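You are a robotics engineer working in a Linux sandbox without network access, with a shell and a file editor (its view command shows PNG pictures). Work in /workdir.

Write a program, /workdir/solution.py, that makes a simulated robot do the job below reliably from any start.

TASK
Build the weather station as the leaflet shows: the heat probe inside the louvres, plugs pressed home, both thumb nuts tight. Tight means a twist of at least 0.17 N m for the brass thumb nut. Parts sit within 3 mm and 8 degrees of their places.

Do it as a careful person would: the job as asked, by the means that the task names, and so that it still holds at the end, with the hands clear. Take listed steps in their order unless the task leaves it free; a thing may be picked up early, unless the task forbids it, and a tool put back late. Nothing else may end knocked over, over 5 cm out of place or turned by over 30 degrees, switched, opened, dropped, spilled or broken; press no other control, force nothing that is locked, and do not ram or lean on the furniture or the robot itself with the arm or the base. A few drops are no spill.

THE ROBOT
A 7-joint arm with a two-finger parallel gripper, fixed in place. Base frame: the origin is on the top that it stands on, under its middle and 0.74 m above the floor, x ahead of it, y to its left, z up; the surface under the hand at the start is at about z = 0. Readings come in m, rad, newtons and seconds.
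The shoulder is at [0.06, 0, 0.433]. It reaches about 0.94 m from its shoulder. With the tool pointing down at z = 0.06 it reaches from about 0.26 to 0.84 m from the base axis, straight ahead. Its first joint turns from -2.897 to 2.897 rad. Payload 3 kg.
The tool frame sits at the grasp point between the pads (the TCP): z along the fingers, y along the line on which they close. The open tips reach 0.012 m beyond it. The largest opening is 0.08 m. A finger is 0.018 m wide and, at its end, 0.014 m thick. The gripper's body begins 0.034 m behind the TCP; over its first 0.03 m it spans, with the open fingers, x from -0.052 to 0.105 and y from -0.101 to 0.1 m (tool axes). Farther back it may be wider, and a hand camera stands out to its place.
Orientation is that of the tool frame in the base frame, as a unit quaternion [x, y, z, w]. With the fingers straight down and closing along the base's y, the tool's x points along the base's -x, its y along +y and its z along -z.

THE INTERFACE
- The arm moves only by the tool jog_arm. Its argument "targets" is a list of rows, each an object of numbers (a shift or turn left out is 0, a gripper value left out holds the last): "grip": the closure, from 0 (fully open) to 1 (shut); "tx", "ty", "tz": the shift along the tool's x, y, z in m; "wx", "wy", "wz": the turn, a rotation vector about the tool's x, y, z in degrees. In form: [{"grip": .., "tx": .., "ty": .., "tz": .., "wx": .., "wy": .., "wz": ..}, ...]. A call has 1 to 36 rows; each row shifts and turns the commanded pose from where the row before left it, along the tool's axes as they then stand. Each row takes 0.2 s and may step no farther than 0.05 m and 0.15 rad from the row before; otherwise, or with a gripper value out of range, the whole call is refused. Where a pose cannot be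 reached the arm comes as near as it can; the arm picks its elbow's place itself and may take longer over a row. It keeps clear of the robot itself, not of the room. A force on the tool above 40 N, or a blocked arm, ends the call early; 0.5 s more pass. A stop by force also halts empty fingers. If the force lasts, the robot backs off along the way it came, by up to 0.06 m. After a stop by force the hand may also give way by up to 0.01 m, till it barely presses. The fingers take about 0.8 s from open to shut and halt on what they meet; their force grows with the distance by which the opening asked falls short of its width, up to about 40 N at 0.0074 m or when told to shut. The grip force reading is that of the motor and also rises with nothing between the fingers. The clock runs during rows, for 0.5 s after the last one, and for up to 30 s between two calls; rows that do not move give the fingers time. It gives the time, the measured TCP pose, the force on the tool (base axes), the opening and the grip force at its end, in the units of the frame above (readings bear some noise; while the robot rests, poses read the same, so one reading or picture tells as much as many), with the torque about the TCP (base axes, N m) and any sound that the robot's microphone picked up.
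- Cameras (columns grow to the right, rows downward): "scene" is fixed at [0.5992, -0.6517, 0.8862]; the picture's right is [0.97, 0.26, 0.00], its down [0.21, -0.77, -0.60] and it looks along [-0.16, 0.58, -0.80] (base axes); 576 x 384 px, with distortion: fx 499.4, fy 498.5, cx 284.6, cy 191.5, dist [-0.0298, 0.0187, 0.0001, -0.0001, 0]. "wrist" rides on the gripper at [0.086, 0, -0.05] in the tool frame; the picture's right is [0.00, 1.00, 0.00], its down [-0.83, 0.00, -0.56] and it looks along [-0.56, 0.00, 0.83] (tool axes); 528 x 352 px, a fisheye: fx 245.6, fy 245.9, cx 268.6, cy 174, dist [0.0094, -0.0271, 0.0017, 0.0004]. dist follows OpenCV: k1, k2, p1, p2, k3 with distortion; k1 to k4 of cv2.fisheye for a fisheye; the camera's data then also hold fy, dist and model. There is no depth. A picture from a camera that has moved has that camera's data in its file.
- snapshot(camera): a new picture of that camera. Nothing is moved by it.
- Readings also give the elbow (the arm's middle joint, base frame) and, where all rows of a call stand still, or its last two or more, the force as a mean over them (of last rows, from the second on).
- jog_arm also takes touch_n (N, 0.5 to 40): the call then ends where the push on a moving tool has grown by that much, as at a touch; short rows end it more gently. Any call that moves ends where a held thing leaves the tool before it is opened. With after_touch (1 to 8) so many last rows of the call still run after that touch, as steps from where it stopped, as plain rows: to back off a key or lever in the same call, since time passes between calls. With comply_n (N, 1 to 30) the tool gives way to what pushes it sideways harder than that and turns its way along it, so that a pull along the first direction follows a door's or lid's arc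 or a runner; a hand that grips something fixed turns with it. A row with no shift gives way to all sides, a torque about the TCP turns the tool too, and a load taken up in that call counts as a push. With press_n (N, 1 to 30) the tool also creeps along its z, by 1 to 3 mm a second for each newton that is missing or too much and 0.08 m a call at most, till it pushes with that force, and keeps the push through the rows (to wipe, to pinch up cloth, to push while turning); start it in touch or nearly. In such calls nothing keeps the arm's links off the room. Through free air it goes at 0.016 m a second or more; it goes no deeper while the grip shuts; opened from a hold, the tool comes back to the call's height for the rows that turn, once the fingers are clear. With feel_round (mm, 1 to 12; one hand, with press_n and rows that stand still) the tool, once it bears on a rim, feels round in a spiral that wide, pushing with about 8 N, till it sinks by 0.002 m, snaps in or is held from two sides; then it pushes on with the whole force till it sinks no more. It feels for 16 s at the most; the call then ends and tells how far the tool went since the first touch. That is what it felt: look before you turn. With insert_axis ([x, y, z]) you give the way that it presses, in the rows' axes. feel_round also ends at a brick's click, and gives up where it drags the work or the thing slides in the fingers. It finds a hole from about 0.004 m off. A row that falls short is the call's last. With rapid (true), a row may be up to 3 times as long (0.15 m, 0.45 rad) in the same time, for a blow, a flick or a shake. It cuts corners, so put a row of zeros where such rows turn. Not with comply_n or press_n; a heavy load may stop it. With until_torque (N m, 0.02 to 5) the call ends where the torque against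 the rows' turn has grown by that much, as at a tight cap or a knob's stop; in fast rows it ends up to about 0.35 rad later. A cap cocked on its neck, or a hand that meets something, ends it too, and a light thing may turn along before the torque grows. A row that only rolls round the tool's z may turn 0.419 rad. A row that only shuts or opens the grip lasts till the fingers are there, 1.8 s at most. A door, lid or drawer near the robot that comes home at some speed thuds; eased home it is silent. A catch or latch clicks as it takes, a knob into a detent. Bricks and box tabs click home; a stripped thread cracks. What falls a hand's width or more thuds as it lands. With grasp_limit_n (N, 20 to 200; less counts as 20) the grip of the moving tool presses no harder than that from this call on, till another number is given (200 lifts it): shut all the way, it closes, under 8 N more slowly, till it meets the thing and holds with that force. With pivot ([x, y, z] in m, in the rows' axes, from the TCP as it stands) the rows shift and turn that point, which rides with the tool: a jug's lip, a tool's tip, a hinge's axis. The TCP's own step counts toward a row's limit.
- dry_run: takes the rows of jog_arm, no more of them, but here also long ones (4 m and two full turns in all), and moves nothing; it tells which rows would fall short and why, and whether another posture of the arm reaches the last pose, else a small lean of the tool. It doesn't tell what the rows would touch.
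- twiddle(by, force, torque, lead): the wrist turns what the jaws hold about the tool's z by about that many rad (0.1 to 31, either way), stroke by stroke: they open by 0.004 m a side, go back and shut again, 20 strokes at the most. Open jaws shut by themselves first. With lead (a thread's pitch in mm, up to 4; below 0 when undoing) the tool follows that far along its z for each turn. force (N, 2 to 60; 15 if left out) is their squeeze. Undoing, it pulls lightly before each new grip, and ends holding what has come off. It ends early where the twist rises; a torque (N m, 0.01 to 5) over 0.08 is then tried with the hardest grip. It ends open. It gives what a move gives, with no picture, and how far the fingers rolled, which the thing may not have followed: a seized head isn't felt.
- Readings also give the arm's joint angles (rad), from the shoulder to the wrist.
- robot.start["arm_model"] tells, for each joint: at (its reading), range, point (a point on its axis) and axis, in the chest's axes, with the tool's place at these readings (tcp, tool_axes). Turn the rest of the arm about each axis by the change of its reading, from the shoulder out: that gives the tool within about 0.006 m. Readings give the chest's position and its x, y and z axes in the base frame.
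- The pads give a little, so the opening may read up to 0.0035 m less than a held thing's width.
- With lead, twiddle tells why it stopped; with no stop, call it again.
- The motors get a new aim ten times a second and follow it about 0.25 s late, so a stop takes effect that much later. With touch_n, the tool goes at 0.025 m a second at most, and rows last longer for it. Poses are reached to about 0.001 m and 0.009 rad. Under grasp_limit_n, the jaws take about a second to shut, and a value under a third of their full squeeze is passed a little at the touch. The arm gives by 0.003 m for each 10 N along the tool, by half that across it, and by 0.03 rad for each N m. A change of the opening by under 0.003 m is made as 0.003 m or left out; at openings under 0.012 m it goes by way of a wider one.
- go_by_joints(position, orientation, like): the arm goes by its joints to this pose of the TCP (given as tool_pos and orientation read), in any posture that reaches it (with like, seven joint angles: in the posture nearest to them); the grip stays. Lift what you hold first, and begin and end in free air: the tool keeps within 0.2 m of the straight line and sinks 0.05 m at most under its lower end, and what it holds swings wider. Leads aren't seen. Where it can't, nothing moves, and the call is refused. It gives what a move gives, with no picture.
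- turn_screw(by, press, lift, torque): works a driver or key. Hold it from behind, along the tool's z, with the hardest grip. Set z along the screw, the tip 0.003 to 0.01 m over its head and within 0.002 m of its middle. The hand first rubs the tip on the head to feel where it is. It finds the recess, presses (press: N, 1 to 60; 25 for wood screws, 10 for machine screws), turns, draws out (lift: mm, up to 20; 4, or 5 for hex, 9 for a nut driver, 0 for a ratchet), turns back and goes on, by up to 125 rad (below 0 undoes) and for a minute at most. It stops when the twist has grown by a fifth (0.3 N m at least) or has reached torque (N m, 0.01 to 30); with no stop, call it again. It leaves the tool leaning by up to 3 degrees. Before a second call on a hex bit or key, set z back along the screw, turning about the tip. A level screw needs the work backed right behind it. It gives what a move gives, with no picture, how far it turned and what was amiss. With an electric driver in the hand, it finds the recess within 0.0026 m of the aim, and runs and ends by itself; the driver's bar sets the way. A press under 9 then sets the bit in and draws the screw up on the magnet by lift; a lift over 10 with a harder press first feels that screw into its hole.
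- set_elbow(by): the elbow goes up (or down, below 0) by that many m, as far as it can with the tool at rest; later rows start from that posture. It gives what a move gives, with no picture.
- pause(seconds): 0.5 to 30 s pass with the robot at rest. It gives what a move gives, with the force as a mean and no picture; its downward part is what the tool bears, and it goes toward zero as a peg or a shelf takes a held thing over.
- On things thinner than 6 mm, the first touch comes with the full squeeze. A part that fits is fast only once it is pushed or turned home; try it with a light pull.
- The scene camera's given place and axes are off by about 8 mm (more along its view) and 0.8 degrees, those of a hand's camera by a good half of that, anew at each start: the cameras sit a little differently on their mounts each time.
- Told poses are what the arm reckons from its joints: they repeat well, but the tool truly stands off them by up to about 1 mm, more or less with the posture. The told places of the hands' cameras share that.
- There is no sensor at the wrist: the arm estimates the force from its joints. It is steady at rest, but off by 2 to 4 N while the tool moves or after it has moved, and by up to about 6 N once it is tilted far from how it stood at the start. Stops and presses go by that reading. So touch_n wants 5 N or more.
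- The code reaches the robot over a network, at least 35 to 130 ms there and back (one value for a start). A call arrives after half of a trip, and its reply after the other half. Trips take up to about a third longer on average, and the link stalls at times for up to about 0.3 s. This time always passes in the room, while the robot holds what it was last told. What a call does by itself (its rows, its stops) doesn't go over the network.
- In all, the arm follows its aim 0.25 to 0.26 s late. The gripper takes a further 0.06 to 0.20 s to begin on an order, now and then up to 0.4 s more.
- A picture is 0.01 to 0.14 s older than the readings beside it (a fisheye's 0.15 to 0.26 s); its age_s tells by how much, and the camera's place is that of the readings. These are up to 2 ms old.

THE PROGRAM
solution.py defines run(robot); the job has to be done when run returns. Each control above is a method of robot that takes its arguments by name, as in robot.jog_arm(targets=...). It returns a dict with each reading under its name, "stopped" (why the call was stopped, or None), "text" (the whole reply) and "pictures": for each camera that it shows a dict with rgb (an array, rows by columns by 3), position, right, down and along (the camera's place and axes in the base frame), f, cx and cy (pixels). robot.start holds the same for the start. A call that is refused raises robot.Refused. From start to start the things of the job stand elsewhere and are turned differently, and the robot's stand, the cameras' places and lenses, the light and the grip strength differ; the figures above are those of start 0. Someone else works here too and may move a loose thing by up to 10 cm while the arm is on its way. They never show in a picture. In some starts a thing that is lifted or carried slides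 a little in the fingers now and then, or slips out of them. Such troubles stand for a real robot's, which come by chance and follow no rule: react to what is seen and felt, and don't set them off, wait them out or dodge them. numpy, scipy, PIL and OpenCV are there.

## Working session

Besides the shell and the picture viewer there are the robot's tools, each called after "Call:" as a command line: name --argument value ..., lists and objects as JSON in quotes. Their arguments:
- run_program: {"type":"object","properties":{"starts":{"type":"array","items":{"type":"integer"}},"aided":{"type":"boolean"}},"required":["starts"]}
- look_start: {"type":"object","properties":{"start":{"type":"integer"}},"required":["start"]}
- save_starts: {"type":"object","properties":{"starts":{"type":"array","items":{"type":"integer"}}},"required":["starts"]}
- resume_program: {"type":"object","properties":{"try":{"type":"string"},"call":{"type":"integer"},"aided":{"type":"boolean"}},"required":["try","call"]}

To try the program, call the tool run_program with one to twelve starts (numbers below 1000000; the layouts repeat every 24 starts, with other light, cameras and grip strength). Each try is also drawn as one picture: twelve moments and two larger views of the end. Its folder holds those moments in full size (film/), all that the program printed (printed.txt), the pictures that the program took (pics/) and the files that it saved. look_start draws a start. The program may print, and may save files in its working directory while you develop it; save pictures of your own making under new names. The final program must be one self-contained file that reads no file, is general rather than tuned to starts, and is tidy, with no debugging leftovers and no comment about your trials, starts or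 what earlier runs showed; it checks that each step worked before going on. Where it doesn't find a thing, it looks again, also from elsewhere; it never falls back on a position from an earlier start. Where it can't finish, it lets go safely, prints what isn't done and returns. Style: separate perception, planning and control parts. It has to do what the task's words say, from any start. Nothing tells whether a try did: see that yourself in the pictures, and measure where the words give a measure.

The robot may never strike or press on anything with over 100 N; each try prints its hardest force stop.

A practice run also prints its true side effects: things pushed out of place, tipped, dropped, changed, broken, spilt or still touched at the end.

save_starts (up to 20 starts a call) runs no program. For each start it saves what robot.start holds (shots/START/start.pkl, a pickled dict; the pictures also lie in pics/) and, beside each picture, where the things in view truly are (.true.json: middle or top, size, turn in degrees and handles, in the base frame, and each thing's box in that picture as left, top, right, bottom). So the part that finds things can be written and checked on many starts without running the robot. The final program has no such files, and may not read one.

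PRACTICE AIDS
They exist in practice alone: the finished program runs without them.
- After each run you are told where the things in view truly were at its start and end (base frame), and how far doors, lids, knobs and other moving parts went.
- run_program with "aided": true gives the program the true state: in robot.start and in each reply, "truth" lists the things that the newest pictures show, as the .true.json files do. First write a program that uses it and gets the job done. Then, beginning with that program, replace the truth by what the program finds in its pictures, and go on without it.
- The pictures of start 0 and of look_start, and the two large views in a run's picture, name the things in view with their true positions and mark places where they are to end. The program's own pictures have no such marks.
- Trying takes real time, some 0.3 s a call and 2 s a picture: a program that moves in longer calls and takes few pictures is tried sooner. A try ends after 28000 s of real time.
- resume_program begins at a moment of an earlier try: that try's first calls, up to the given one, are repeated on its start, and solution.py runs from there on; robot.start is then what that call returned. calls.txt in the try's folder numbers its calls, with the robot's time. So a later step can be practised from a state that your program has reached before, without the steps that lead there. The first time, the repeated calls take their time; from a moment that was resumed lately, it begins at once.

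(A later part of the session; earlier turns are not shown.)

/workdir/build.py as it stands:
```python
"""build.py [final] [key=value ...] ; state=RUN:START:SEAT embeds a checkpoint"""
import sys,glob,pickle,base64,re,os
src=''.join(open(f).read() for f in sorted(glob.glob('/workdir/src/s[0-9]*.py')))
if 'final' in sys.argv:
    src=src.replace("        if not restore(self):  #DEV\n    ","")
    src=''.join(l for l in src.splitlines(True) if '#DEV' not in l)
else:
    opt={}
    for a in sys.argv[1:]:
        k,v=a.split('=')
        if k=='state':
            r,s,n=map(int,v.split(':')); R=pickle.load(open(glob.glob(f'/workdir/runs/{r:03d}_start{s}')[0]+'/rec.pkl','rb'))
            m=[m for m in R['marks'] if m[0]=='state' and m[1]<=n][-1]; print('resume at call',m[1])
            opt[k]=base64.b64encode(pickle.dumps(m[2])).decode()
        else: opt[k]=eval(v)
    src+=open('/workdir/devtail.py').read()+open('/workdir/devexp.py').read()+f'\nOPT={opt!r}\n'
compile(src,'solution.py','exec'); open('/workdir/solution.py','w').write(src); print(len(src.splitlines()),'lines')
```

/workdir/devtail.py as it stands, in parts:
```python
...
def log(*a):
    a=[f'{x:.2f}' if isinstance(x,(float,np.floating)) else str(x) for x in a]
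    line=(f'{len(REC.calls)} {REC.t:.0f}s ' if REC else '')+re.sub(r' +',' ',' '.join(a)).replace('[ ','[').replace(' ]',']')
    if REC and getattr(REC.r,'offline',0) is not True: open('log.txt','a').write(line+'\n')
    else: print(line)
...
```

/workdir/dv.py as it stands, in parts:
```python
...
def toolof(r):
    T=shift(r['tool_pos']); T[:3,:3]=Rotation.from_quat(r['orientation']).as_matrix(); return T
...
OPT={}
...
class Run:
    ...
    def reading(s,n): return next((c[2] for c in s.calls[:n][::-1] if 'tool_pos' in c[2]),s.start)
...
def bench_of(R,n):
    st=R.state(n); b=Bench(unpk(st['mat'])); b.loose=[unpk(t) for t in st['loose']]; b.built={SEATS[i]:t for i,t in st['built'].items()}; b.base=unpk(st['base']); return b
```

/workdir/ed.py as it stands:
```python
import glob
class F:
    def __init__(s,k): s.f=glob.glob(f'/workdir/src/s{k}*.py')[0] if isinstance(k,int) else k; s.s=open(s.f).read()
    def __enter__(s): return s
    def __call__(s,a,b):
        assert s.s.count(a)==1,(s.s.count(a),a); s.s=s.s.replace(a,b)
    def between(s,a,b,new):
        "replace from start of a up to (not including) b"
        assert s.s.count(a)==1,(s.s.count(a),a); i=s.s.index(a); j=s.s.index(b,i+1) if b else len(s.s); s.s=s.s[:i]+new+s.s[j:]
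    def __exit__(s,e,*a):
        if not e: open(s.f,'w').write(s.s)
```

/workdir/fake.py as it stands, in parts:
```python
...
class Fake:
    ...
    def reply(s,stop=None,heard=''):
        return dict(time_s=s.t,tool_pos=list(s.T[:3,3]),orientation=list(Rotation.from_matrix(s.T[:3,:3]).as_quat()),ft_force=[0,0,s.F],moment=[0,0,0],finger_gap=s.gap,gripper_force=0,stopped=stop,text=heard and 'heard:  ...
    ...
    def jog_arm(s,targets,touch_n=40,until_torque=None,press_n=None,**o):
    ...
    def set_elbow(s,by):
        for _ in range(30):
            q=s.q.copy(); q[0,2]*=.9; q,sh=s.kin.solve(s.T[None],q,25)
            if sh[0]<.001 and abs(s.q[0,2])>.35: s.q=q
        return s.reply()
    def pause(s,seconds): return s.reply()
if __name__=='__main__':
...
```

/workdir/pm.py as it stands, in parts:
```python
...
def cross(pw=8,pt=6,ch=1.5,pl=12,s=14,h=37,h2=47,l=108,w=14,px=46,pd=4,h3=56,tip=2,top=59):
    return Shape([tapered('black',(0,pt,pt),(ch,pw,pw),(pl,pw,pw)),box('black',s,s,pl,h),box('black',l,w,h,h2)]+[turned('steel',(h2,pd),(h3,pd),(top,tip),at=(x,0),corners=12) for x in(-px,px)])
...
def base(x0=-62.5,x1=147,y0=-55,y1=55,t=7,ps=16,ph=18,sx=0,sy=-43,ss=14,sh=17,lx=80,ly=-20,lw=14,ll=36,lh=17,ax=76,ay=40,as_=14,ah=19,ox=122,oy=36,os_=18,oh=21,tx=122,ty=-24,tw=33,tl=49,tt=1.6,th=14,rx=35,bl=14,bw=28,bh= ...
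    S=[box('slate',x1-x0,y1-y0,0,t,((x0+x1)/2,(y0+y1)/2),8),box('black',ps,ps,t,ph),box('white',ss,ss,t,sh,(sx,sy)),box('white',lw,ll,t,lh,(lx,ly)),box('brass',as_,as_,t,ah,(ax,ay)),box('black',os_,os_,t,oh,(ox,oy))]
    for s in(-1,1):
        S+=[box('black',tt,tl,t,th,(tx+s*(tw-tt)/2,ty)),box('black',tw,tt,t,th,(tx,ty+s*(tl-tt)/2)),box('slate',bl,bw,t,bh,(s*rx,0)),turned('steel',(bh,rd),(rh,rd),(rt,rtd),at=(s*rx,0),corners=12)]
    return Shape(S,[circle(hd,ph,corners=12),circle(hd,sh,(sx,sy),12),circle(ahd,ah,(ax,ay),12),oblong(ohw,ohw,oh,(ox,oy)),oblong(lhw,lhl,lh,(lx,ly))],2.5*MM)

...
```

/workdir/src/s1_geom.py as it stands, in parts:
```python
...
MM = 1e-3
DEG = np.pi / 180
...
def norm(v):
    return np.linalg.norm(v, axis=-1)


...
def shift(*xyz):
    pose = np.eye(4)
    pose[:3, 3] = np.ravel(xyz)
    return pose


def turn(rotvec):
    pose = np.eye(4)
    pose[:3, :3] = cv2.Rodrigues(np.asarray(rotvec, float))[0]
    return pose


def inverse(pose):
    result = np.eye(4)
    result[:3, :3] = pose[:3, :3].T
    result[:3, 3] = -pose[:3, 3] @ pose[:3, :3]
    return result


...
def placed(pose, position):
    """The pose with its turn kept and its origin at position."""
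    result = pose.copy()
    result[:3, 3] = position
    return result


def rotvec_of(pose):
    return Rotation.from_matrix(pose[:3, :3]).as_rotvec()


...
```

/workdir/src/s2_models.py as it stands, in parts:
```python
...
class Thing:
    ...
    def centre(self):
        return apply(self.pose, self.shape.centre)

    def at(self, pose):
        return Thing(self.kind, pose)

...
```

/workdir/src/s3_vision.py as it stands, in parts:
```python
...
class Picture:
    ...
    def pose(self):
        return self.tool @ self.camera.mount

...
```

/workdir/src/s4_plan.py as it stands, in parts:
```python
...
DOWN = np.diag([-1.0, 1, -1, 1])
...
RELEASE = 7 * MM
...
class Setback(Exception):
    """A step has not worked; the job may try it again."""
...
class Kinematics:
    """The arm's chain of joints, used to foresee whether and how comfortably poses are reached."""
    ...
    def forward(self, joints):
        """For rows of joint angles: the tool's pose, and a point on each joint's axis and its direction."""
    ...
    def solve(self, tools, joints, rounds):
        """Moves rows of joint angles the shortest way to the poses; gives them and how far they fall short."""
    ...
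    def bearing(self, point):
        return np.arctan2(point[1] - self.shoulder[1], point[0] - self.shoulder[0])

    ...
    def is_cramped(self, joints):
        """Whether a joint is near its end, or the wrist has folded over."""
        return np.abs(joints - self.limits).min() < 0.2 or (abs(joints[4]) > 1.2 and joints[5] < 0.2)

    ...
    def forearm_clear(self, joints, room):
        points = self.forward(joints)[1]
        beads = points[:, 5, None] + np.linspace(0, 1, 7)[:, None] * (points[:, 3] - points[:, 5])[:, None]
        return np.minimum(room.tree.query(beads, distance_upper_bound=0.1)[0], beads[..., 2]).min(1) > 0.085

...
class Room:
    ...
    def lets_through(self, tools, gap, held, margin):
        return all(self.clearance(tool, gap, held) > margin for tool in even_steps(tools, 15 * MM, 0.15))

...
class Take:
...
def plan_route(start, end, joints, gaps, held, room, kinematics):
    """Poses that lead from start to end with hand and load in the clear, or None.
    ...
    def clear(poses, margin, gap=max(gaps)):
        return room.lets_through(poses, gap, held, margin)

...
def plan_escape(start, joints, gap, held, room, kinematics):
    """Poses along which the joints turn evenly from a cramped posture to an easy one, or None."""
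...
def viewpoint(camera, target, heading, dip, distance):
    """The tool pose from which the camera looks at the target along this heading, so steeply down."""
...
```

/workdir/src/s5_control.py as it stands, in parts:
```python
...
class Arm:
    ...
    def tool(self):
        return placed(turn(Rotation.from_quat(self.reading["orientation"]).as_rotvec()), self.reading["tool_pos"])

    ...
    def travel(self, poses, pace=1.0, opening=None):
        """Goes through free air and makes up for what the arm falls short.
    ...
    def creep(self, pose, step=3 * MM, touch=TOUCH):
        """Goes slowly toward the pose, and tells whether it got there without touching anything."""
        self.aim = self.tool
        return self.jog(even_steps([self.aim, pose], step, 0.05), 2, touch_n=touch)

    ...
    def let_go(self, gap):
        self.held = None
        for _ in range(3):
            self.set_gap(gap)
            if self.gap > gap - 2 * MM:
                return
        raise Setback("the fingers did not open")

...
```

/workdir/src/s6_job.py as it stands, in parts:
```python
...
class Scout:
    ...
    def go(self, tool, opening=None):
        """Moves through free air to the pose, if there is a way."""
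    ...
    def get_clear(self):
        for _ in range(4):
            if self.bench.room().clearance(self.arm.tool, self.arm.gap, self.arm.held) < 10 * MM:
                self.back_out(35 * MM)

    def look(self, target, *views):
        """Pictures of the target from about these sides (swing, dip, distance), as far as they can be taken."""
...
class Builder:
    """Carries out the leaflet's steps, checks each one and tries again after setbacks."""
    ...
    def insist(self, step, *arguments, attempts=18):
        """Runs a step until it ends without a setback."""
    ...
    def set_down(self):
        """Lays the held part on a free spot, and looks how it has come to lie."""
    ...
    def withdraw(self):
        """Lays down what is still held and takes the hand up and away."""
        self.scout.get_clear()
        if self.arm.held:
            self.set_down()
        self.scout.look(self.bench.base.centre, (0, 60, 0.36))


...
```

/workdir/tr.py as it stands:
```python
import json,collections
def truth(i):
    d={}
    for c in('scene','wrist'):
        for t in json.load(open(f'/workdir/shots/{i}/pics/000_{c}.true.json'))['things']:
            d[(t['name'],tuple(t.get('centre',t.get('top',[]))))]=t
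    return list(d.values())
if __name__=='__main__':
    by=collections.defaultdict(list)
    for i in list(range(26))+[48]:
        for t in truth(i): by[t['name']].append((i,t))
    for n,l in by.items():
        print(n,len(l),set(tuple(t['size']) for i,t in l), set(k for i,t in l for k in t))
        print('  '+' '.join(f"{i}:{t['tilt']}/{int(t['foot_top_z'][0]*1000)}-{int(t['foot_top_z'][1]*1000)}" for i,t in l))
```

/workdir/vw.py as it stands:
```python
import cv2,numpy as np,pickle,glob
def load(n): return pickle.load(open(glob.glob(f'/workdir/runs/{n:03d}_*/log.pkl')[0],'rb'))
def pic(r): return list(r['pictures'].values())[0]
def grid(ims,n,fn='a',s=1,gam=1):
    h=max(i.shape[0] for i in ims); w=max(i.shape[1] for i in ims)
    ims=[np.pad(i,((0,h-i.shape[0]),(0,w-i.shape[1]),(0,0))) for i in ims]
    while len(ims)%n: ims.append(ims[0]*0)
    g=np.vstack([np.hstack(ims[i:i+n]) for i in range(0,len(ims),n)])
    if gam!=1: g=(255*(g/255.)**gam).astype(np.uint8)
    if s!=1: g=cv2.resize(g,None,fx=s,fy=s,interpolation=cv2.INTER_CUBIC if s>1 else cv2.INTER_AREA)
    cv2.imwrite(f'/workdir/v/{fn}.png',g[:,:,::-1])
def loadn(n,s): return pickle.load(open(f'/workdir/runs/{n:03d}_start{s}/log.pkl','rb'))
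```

```bash
cd /workdir && cat > t82.py <<'EOF'
from dv import *
out=[]
for d in sorted(glob.glob('runs/01[789]*/rec.pkl')+glob.glob('runs/02*/rec.pkl')):
    R=pickle.load(open(d,'rb')); ep=[]; last=-99
    for i,c in enumerate(R['calls']):
        if 'joint angles' in c[2]:
            q=np.array(c[2]['joint angles'])
            if abs(q[4])>1.2 and q[5]<0.2:
                if i-last>8: ep.append([])
                ep[-1].append((i+1,q)); last=i
    if ep: print(d.split('/')[1],' '.join(f"{e[-1][0]}:({e[-1][1][4]:.1f},{min(x[1][5] for x in e):.2f},{e[-1][1][5]:.2f})" for e in ep))
EOF
python t82.py; grep -n "go_by_joints" -r *.py | head -5; grep -h -i -A1 "go_by_joints" runs/00*/calls.txt runs/00*/printed.txt | cut -c1-260 | head -12
```

```text
017_start22 403:(-1.3,0.10,0.17) 488:(1.2,-0.06,-0.06) 727:(-1.3,-0.24,0.04) 888:(-1.4,-0.43,-0.10) 1049:(-1.2,-0.46,0.05) 1210:(-1.3,0.08,0.16)
017_start4 371:(-1.2,0.08,0.13)
017_start5 60:(1.2,-0.03,0.09) 156:(-1.6,0.18,0.18) 198:(-1.6,0.20,0.20)
018_start1 251:(-1.2,-0.09,-0.08)
018_start17 471:(1.2,-0.17,-0.17) 504:(-1.2,0.15,0.15)
018_start2 270:(-1.4,0.12,0.15)
019_start101 52:(1.4,-0.08,-0.03) 155:(-1.5,0.18,0.20)
019_start104 107:(1.2,0.17,0.17) 313:(-1.8,-0.07,-0.07)
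019_start105 430:(1.4,-0.31,-0.31)
019_start113 51:(1.9,0.13,0.13) 295:(1.8,0.07,0.07)
019_start115 420:(1.3,-0.17,-0.17) 448:(-1.3,-0.25,-0.25)
019_start120 60:(2.0,-0.01,0.08)
020_start125 194:(1.4,-0.22,0.02) 289:(-1.5,0.18,0.18)
020_start127 285:(1.3,-0.27,-0.05)
020_start137 271:(-1.5,0.17,0.18)
020_start145 339:(1.4,-0.31,-0.31)
021_start149 252:(-1.9,-0.18,-0.18)
021_start153 64:(1.2,0.09,0.15) 131:(1.3,0.19,0.19)
021_start154 255:(1.3,0.02,0.10)
021_start163 154:(-1.3,-0.04,0.04)
021_start165 59:(1.4,0.13,0.15) 305:(1.2,-0.03,0.07)
021_start166 319:(1.5,0.15,0.17)
021_start168 57:(1.7,0.14,0.14) 298:(-1.3,-0.10,-0.10)
ex2.py:22:                try: A.last=robot.go_by_joints(position=p.tolist(),orientation=Rot.from_matrix(R).as_quat().tolist(),like=qi.tolist()); A.sync()
45 45.5 s go_by_joints
46 46.3 s jog_arm
--
85 81.8 s go_by_joints
86 82.7 s jog_arm
--
45 40.9 s go_by_joints
46 42.7 s go_by_joints
47 44.3 s go_by_joints
48 45.1 s jog_arm
--
64 56.4 s go_by_joints
```

```bash
cd /workdir && cat > mk83.py <<'EOF'
import pickle
R=pickle.load(open('runs/021_start149/rec.pkl','rb')); C=R['calls']
seq=[(c[1]) for c in C[240:252] if c[0]=='jog_arm']
r=C[238][2]; r2=C[251][2]
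open('solution.py','w').write(f'''
import numpy as np
from scipy.spatial.transform import Rotation
SEQ={seq!r}
P0,O0,Q0={list(r['tool_pos'])!r},{list(r['orientation'])!r},{list(r['joint angles'])!r}
P1,O1,Q1={list(r2['tool_pos'])!r},{list(r2['orientation'])!r},{list(r2['joint angles'])!r}
def show(t,r): print(t,round(r['time_s'],1),np.round(np.array(r['tool_pos'])*1000),np.round(r['joint angles'],2),(r['stopped'] or '')[:80])
def gbj(robot,t,p,o,q):
    try: r=robot.go_by_joints(position=[float(x) for x in p],orientation=o,like=q); show(t,r); return r
    except robot.Refused as e: print(t,'REFUSED',str(e)[:300])
def fold(robot):
    gbj(robot,'a',[P0[0],P0[1],0.22],O0,Q0)
    show('b',robot.jog_arm(targets=[dict(tz=0.02,grip=0.2)]*4+[{{}}]*2))
    for k in SEQ:
        if any(t.get('grip',0)>.9 for t in k['targets']): continue
        r=robot.jog_arm(**k)
    show('folded',r)
    if r['joint angles'][4]>-1.6: gbj(robot,'force',P1,O1,Q1)
def run(robot):
    fold(robot)
    print(robot.dry_run(targets=[dict(tz=-0.05)]*4)['text'][:500])
    r=gbj(robot,'out',[P1[0],P1[1],0.25],O1,[0.75,0,0,2.7,0,0.4,-0.8])
    if r: print(r['text'][:300]); fold(robot)
    for i in range(7): show('up',robot.jog_arm(targets=[dict(tz=-0.03),{{}}]))
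    gbj(robot,'out',[P1[0]+.05,P1[1],0.3],O1,[0.75,0,0,2.7,0,0.4,-0.8])
    fold(robot)
    for i in range(2):
        try: show('elbow',robot.set_elbow(by=0.2))
        except robot.Refused as e: print(e)
    show('up',robot.jog_arm(targets=[dict(tz=-0.03)]*7+[{{}}]))
''')
EOF
python mk83.py; grep -c np.float solution.py
```

```text
0
```

Call:
run_program --starts '[149]' --aided true

```text
start 149: the program ran to its end; ended at 80 s after 43 calls; force stops 0; side effects: none; picture: runs/022_start149/film.png
truly, at the start (base frame, m): purple cell pack middle [0.714, 0.008, 0.011], turned 175.0 degrees; screen louvre middle [0.197, 0.205, 0.014], turned 0.0 degrees; screen louvre middle [0.197, 0.3, 0.014], turned 0.0 degrees; screen louvre middle [0.197, 0.395, 0.014], turned 0.0 degrees; screen louvre middle [0.309, 0.23, 0.014], turned 90.0 degrees; screen louvre middle [0.309, 0.368, 0.014], turned 90.0 degrees; screen roof middle [0.42, 0.41, 0.021], turned 0.0 degrees; cup wheel middle [0.757, 0.486, 0.018], turned 72.0 degrees; wind vane middle [0.642, 0.327, 0.022], turned -7.0 degrees; heat probe middle [0.625, 0.195, 0.039], turned 0.0 degrees; smoke sniffer middle [0.803, 0.215, 0.019], turned -141.0 degrees; logger board middle [0.63, 0.275, 0.019], turned 0.0 degrees; radio module middle [0.671, 0.412, 0.014], turned 137.0 degrees; brass thumb nut middle [0.386, 0.172, 0.013], turned -42.0 degrees; brass thumb nut middle [0.365, 0.041, 0.007], turned -163.0 degrees; cross arm middle [0.56, 0.41, 0.037], turned 0.0 degrees
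truly, at the end (base frame, m): purple cell pack middle [0.714, 0.008, 0.011], turned 175.0 degrees; screen louvre middle [0.197, 0.205, 0.014], turned 0.0 degrees; screen louvre middle [0.197, 0.3, 0.014], turned 0.0 degrees; screen louvre middle [0.197, 0.395, 0.014], turned 0.0 degrees; screen louvre middle [0.309, 0.23, 0.014], turned 90.0 degrees; screen louvre middle [0.309, 0.368, 0.014], turned 90.0 degrees; screen roof middle [0.42, 0.41, 0.021], turned 0.0 degrees; cup wheel middle [0.757, 0.486, 0.018], turned 72.0 degrees; wind vane middle [0.642, 0.327, 0.022], turned -7.0 degrees; heat probe middle [0.625, 0.195, 0.039], turned 0.0 degrees; smoke sniffer middle [0.803, 0.215, 0.019], turned -141.0 degrees; logger board middle [0.63, 0.275, 0.019], turned 0.0 degrees; radio module middle [0.671, 0.412, 0.014], turned 137.0 degrees; brass thumb nut middle [0.386, 0.172, 0.013], turned -42.0 degrees; brass thumb nut middle [0.365, 0.041, 0.007], turned -163.0 degrees; cross arm middle [0.56, 0.41, 0.037], turned 0.0 degrees
a 1.6 [434. 285. 219.] [ 0.25  0.18  0.38  2.5  -0.17  0.48  0.79] 
b 3.4 [434. 285. 140.] [ 0.34  0.41  0.25  2.46 -0.35  0.3   0.92] 
folded 20.3 [310. 230.  57.] [ 0.64  0.61 -0.14  2.51 -1.7  -0.08  0.66] 
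every row is in reach
out 23.4 [309. 230. 250.] [ 0.74 -0.26  0.    2.92 -0.    0.47 -0.82] 
time_s: 23.4
tool_pos: [0.3088, 0.2298, 0.2499]
orientation: [-0.707, 0.707, -0.002, 0.003]
ft_force: [1.6, 1.1, -2.0]
moment: [0.07, 0.19, -0.03]
finger_gap: 0.068
gripper_force: 0.0
joint angles: [0.742, -0.257, 0.005, 2.922, -0.005, 0.469, -0.82]
elbow: [0.06, -0.0002, 0.76]
chest position: [0.00
a 26.4 [434. 285. 220.] [ 0.24  0.18  0.39  2.5  -0.16  0.48  0.78] 
b 28.1 [435. 284. 140.] [ 0.34  0.41  0.25  2.46 -0.35  0.3   0.92] 
folded 45.1 [309. 230.  57.] [ 0.65  0.61 -0.14  2.51 -1.71 -0.08  0.68] 
up 46.1 [309. 230.  87.] [ 0.53  0.47 -0.04  2.66 -1.32 -0.02  0.25] 
up 47.1 [309. 230. 117.] [ 0.34  0.35  0.17  2.76 -1.07  0.06 -0.  ] 
up 48.0 [309. 230. 147.] [ 0.13  0.22  0.42  2.84 -0.79  0.13 -0.25] 
up 49.1 [308. 229. 176.] [-0.16  0.07  0.82  2.91 -0.3   0.18 -0.61] 
up 50.3 [308. 229. 207.] [-0.1  -0.14  0.94  2.92  0.36  0.31 -1.07] 
up 51.3 [308. 228. 237.] [ 0.02 -0.29  0.86  2.91  0.5   0.46 -1.16] 
up 52.2 [307. 229. 267.] [ 0.08 -0.42  0.79  2.9   0.53  0.6  -1.19] 
out 54.3 [359. 230. 300.] [ 0.65 -0.3   0.01  2.78  0.    0.65 -0.92] 
a 57.3 [435. 285. 220.] [ 0.28  0.18  0.35  2.5  -0.15  0.47  0.78] 
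b 59.1 [434. 284. 140.] [ 0.34  0.41  0.25  2.46 -0.37  0.29  0.94] 
folded 76.0 [310. 230.  57.] [ 0.66  0.62 -0.16  2.5  -1.74 -0.1   0.7 ] 
elbow 76.9 [310. 230.  57.] [ 0.66  0.62 -0.16  2.5  -1.74 -0.1   0.7 ] 
elbow 77.8 [310. 230.  57.] [ 0.66  0.62 -0.16  2.5  -1.74 -0.1   0.7 ] 
up 80.3 [307. 228. 267.] [ 0.11 -0.41  0.76  2.9   0.51  0.6  -1.18]
```

```bash
cd /workdir && cat > t84.py <<'EOF'
from dv import *
D=[]
for s in (149,168,165,154):
    R=Run(21,s); K=Kinematics(R.start)
    for i,(n,k,r) in enumerate(R.calls[:480]):
        if n=='jog_arm' and len(k)==1 and len(k['targets'])>7 and not r.get('stopped') and 'tool_pos' in r:
            p=R.reading(i); T=toolof(p); q=np.array(p['joint angles']); T=K.forward(q[None])[0][0]; W=[]
            for t in k['targets']:
                v=np.array([t.get(a,0) for a in('tx','ty','tz','wx','wy','wz')],float); T=T@shift(v[:3])@turn(v[3:]*DEG); W.append(T)
            D.append((K,q,W,np.array(r['joint angles']),s,i+1))
print(len(D))
def sim(K,q,W,wr=0.3,lam=5e-4,pull=0,home=None,wq=np.ones(7),lim=0):
    q=q[None].copy()
    for T in W:
        for it in range(25):
            P,pts,ax=K.forward(q); e=np.r_[T[:3,3]-P[0,:3,3],wr*rotvec_of(T@inverse(P[0]))]
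            if it and norm(e)<3e-4: break
            J=np.c_[np.cross(ax[0],P[0,:3,3]-pts[0]),wr*ax[0]].T; Ji=(J*wq).T@np.linalg.inv((J*wq)@J.T+lam*np.eye(6)); d=Ji@e
            if it==0 and (pull or lim):
                n=np.linalg.svd(J)[2][-1]; g=pull*((K.limits.mean(0) if home is None else home)-q[0]); d=d+n*(n@g)
            d*=0.3/max(abs(d).max(),.3); q=np.clip(q+d,*K.limits)
    return q[0]
def test(name,**kw):
    E=np.array([abs(sim(K,q,W,**kw)-q1).max() for K,q,W,q1,s,i in D]); print(name,np.percentile(E,[25,50,75,90,97]).round(3),E.max().round(2)); return E
E=test('base')
for p in (0.003,0.01,0.03): test(f'pull {p}',pull=p)
K=D[0][0]; q=np.array([0.65,0.61,-0.14,2.51,-1.71,-0.08,0.68]); T=K.forward(q[None])[0][0]
for h in range(1,8): q=sim(K,q,[shift(Z*.03*h)@T]); print(q.round(2))
EOF
time python t84.py
```

```text
388
base [0.01 0.01 0.02 0.03 0.05] 0.28
pull 0.003 [0.01 0.01 0.02 0.03 0.07] 0.28
pull 0.01 [0.01 0.03 0.05 0.08 0.13] 0.3
pull 0.03 [0.04 0.08 0.13 0.2  0.32] 0.64
[ 0.58  0.47 -0.07  2.66 -1.29 -0.03  0.24]
[ 0.37  0.34  0.15  2.76 -1.05  0.06 -0.  ]
[ 0.16  0.22  0.4   2.84 -0.77  0.12 -0.25]
[-0.1   0.07  0.78  2.91 -0.28  0.18 -0.62]
[-0.07 -0.13  0.91  2.92  0.33  0.31 -1.04]
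[ 0.03 -0.29  0.85  2.91  0.49  0.46 -1.14]
[ 0.09 -0.42  0.79  2.89  0.53  0.6  -1.18]
real	0m7.779s
user	0m7.651s
sys	0m0.072s
```

```bash
cd /workdir && cat > /tmp/e.py <<'EOF'
import sys; sys.path.insert(0,'/workdir')
from ed import F
with F(4) as r:
    r.between('def plan_escape(','def viewpoint(','''def plan_escapes(start, joints, gap, held, room, kinematics):
    """Easy poses, each with its natural posture, to which the joints can turn evenly with hand and load in the clear."""
    for swing, height, distance, roll in itertools.product((0, 0.5, -0.5), (0.3, 0.4), (0.42, 0.32, 0.55), (1, 0)):
        over = shift(kinematics.shoulder * [1, 1, 0]) @ turn(Z * (kinematics.bearing(start[:3, 3]) + swing))
        end = over @ shift(distance, 0, height) @ turn(-Z * roll * kinematics.roll(start)) @ DOWN
        postures = np.linspace(joints, kinematics.postures([end])[0][0], 16)
        if not kinematics.is_cramped(postures[-1]) and kinematics.forearm_clear(postures[4:], room).all():
            if room.lets_through(list(kinematics.forward(postures)[0]), gap, held, 15 * MM):
                yield end, postures[-1]


''')
with F(5) as r:
    r('''    def jog(self, steps,''','''    def swing_to(self, pose, posture):
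        """Goes by the joints to this pose in this posture, and tells whether the robot did."""
        try:
            self.reading = self.robot.go_by_joints(position=pose[:3, 3].tolist(), like=posture.tolist(),
                                                   orientation=Rotation.from_matrix(pose[:3, :3]).as_quat().tolist())
        except self.robot.Refused:
            return False
        self.aim = self.tool
        return self.jog([], 2)

    def jog(self, steps,''')
with F(6) as r:
    r.between('''            escape = plan_escape(''','''        if route:
            arm.travel(route''','''            self.unfold()
            route = plan_route(arm.tool, tool, arm.joints, gaps, arm.held, room, self.kinematics)
''')
    r('''    def back_out(self,''','''    def unfold(self):
        """Takes the arm by its joints to an easy posture.  The hand rises first for as long as the way is not free."""
        arm, room = self.arm, self.bench.room()
        for _ in range(6):
            escapes = plan_escapes(arm.tool, arm.joints, arm.gap, arm.held, room, self.kinematics)
            log("escape", arm.tool[:3, 3], arm.joints)  #DEV
            if arm.tool[2, 3] > 0.09 and any(itertools.starmap(arm.swing_to, itertools.islice(escapes, 4))):
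                return
            self.back_out(40 * MM)

    def back_out(self,''')
    r('''        pictures = self.look(self.bench.base.centre, (0, 85, 0.3), (-50, 60, 0.27), (50, 60, 0.27))
''','''        pictures = self.look(self.bench.base.centre, (0, 85, 0.3), (-50, 60, 0.27), (50, 60, 0.27))
        if not pictures:
            self.unfold()
''')
    r('''        bench, hints = self.bench, {}
''','''        if not pictures:
            raise Setback("there was no way to look at the bench")
        bench, hints = self.bench, {}
''')
    r.between('''    def withdraw(self):''','''def run(robot):''','''    def withdraw(self):
        """Lays down what is still held, if need be right where it is, and takes the hand up and away."""
        arm, scout = self.arm, self.scout
        scout.get_clear()
        if arm.held:
            with suppress(Setback):
                self.set_down()
        if arm.held:
            arm.creep(placed(arm.tool, arm.tool[:3, 3] * [1, 1, 0]))
            arm.let_go(arm.gap + RELEASE)
            scout.back_out()
        scout.look(self.bench.base.centre, (0, 60, 0.36))


''')
    r("builder.insist(builder.withdraw)","builder.insist(builder.withdraw, attempts=4)")
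EOF
python /tmp/e.py; python - <<'EOF'
s=open('/workdir/fake.py').read()
s=s.replace("    def pause(s,seconds)","""    def go_by_joints(s,position,orientation,like):
        import json; json.dumps([position,orientation,like]); s.T=s.A=toolof(dict(tool_pos=position,orientation=orientation)); s.q,sh=s.kin.solve(s.T[None],np.array([like]),25); print('  FAKE: by joints',sh); return s.reply()
    def pause(s,seconds)""")
open('/workdir/fake.py','w').write(s)
EOF
cat > t85.py <<'EOF'
from fake import *
import dv
Q=Run(21,149); R=Fake(5); b=bench_of(Q,253); r=Q.reading(253); R.T=R.A=toolof(r); R.q=np.array([r['joint angles']]); R.gap=r['finger_gap']
part=min(b.loose,key=lambda t:norm(t.centre[:2]-R.T[:2,3])); b.loose.remove(part); held=part.at(inverse(toolof(Q.reading(251)))@part.pose)
B=Builder(R); B.scout.bench=b; B.arm.reading=R.reply(); B.arm.held=held; t=time.time()
print(B.scout.go(shift(.493,.314,.223)@DOWN),B.arm.joints,time.time()-t)
EOF
python t85.py
```

```text
escape [0.31 0.23 0.06] [0.83 0.65 -0.29 2.45 -1.87 -0.18 0.89]
escape [0.31 0.23 0.1] [1.15 0.62 -0.6 2.46 -1.97 -0.36 1.07]
  FAKE: by joints [0.]
True [ 0.96  0.32 -0.32  2.28  0.18  0.57  0.5 ] 1.1712427139282227
```

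```bash
cd /workdir && cat devexp.py
```

```text
def provoke(job,seat):
    """dev: drops the part in mid air, once per seat"""
    k=SEATS.index(seat); arm=job.arm
    if k in OPT.get('drops',()) and k not in OPT.setdefault('dropped',[]):
        OPT['dropped'].append(k); rng=np.random.default_rng(int(abs(arm.tool[0,3])*1e4)); p=arm.tool[:3,3]; q=job.bench.base.centre
        for _ in range(9):
            t=placed(arm.tool,np.r_[(p+(q-p)*rng.uniform(0,.8))[:2],rng.uniform(.1,.2)])
            if job.scout.go(t): break
        log('PROVOKED at',arm.tool[:3,3]); arm.set_gap(arm.gap+.01); arm.set_gap(0)
```

```bash
cd /workdir && cat >> devexp.py <<'EOF'
    if k in OPT.get('unfold',()) and k not in OPT.setdefault('unfolded',[]) and int(arm.camera.focus[0]*100)%3==k%3:
        OPT['unfolded'].append(k); job.scout.unfold(); log('UNFOLDED',arm.tool[:3,3],arm.joints)
EOF
python build.py 'unfold=(6,7,14)' && (timeout 500 python -u fake.py 11 quick=5 blind=1 'unfold=(6,7,8)' stop=10 > /tmp/f1.txt 2>&1 &  timeout 500 python -u fake.py 12 quick=11 blind=1 stop=14 > /tmp/f2.txt 2>&1; wait); grep -E "END|Error|SETBACK|Not done|Traceback|UNFOLD|escape|FAKE" /tmp/f1.txt /tmp/f2.txt; grep -c " st " /tmp/f2.txt; tail -2 solution.py
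```

```text
2634 lines
/tmp/f1.txt:54 91s escape [0.34 0.17 0.06] [0.58 0.56 -0.08 2.79 -0.2 -0.21 0.64]
/tmp/f1.txt:55 92s escape [0.34 0.17 0.1] [0.55 0.39 -0.06 2.85 -0.22 -0.1 0.64]
/tmp/f1.txt:  FAKE: by joints [0.]
/tmp/f1.txt:57 93s UNFOLDED [0.42 0.22 0.3] [0.55 -0.16 0. 2.64 -0. 0.66 0.48]
/tmp/f1.txt:85 142s END real 12 cpu 13
/tmp/f2.txt:286 281s SETBACK the nut did not get tight
/tmp/f2.txt:574 483s SETBACK the nut did not get tight
/tmp/f2.txt:865 695s SETBACK the nut did not get tight
/tmp/f2.txt:1153 896s SETBACK the nut did not get tight
/tmp/f2.txt:1444 1108s SETBACK the nut did not get tight
/tmp/f2.txt:1732 1310s SETBACK the nut did not get tight
/tmp/f2.txt:1741 1333s Traceback (most recent call last):
/tmp/f2.txt:AttributeError: 'int' object has no attribute 'mat'
/tmp/f2.txt:AttributeError: 'int' object has no attribute 'mat'
/tmp/f2.txt:1741 1333s END real 12 cpu 12
371

OPT={'unfold': (6, 7, 14)}
```

```bash
cd /workdir && cat > /tmp/e.py <<'EOF'
import sys; sys.path.insert(0,'/workdir')
from ed import F
with F(5) as r:
    r('''    """Whether a nut has taken the twist that counts as tight in several strokes and over a good angle."""''','''    """Whether a nut has taken the twist that counts as tight in three long strokes or in six short ones."""''')
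    r("    return len(angles) >= 3 and sum(angles) > 140 * DEG","    return len(angles) >= (3 if sum(angles) > 140 * DEG else 6)")
EOF
python /tmp/e.py; python build.py 'unfold=(6,7,14)' && timeout 500 python -u fake.py 12 quick=11 blind=1 > /tmp/f2.txt 2>&1; grep -E "END|Error|SETBACK|Not done|built|Traceback|UNFOLD|escape|FAKE" /tmp/f2.txt; grep -c " st " /tmp/f2.txt; cp -r src bak/src_023
```

```text
2634 lines
The weather station is built.
275 450s END real 37 cpu 37
24
```

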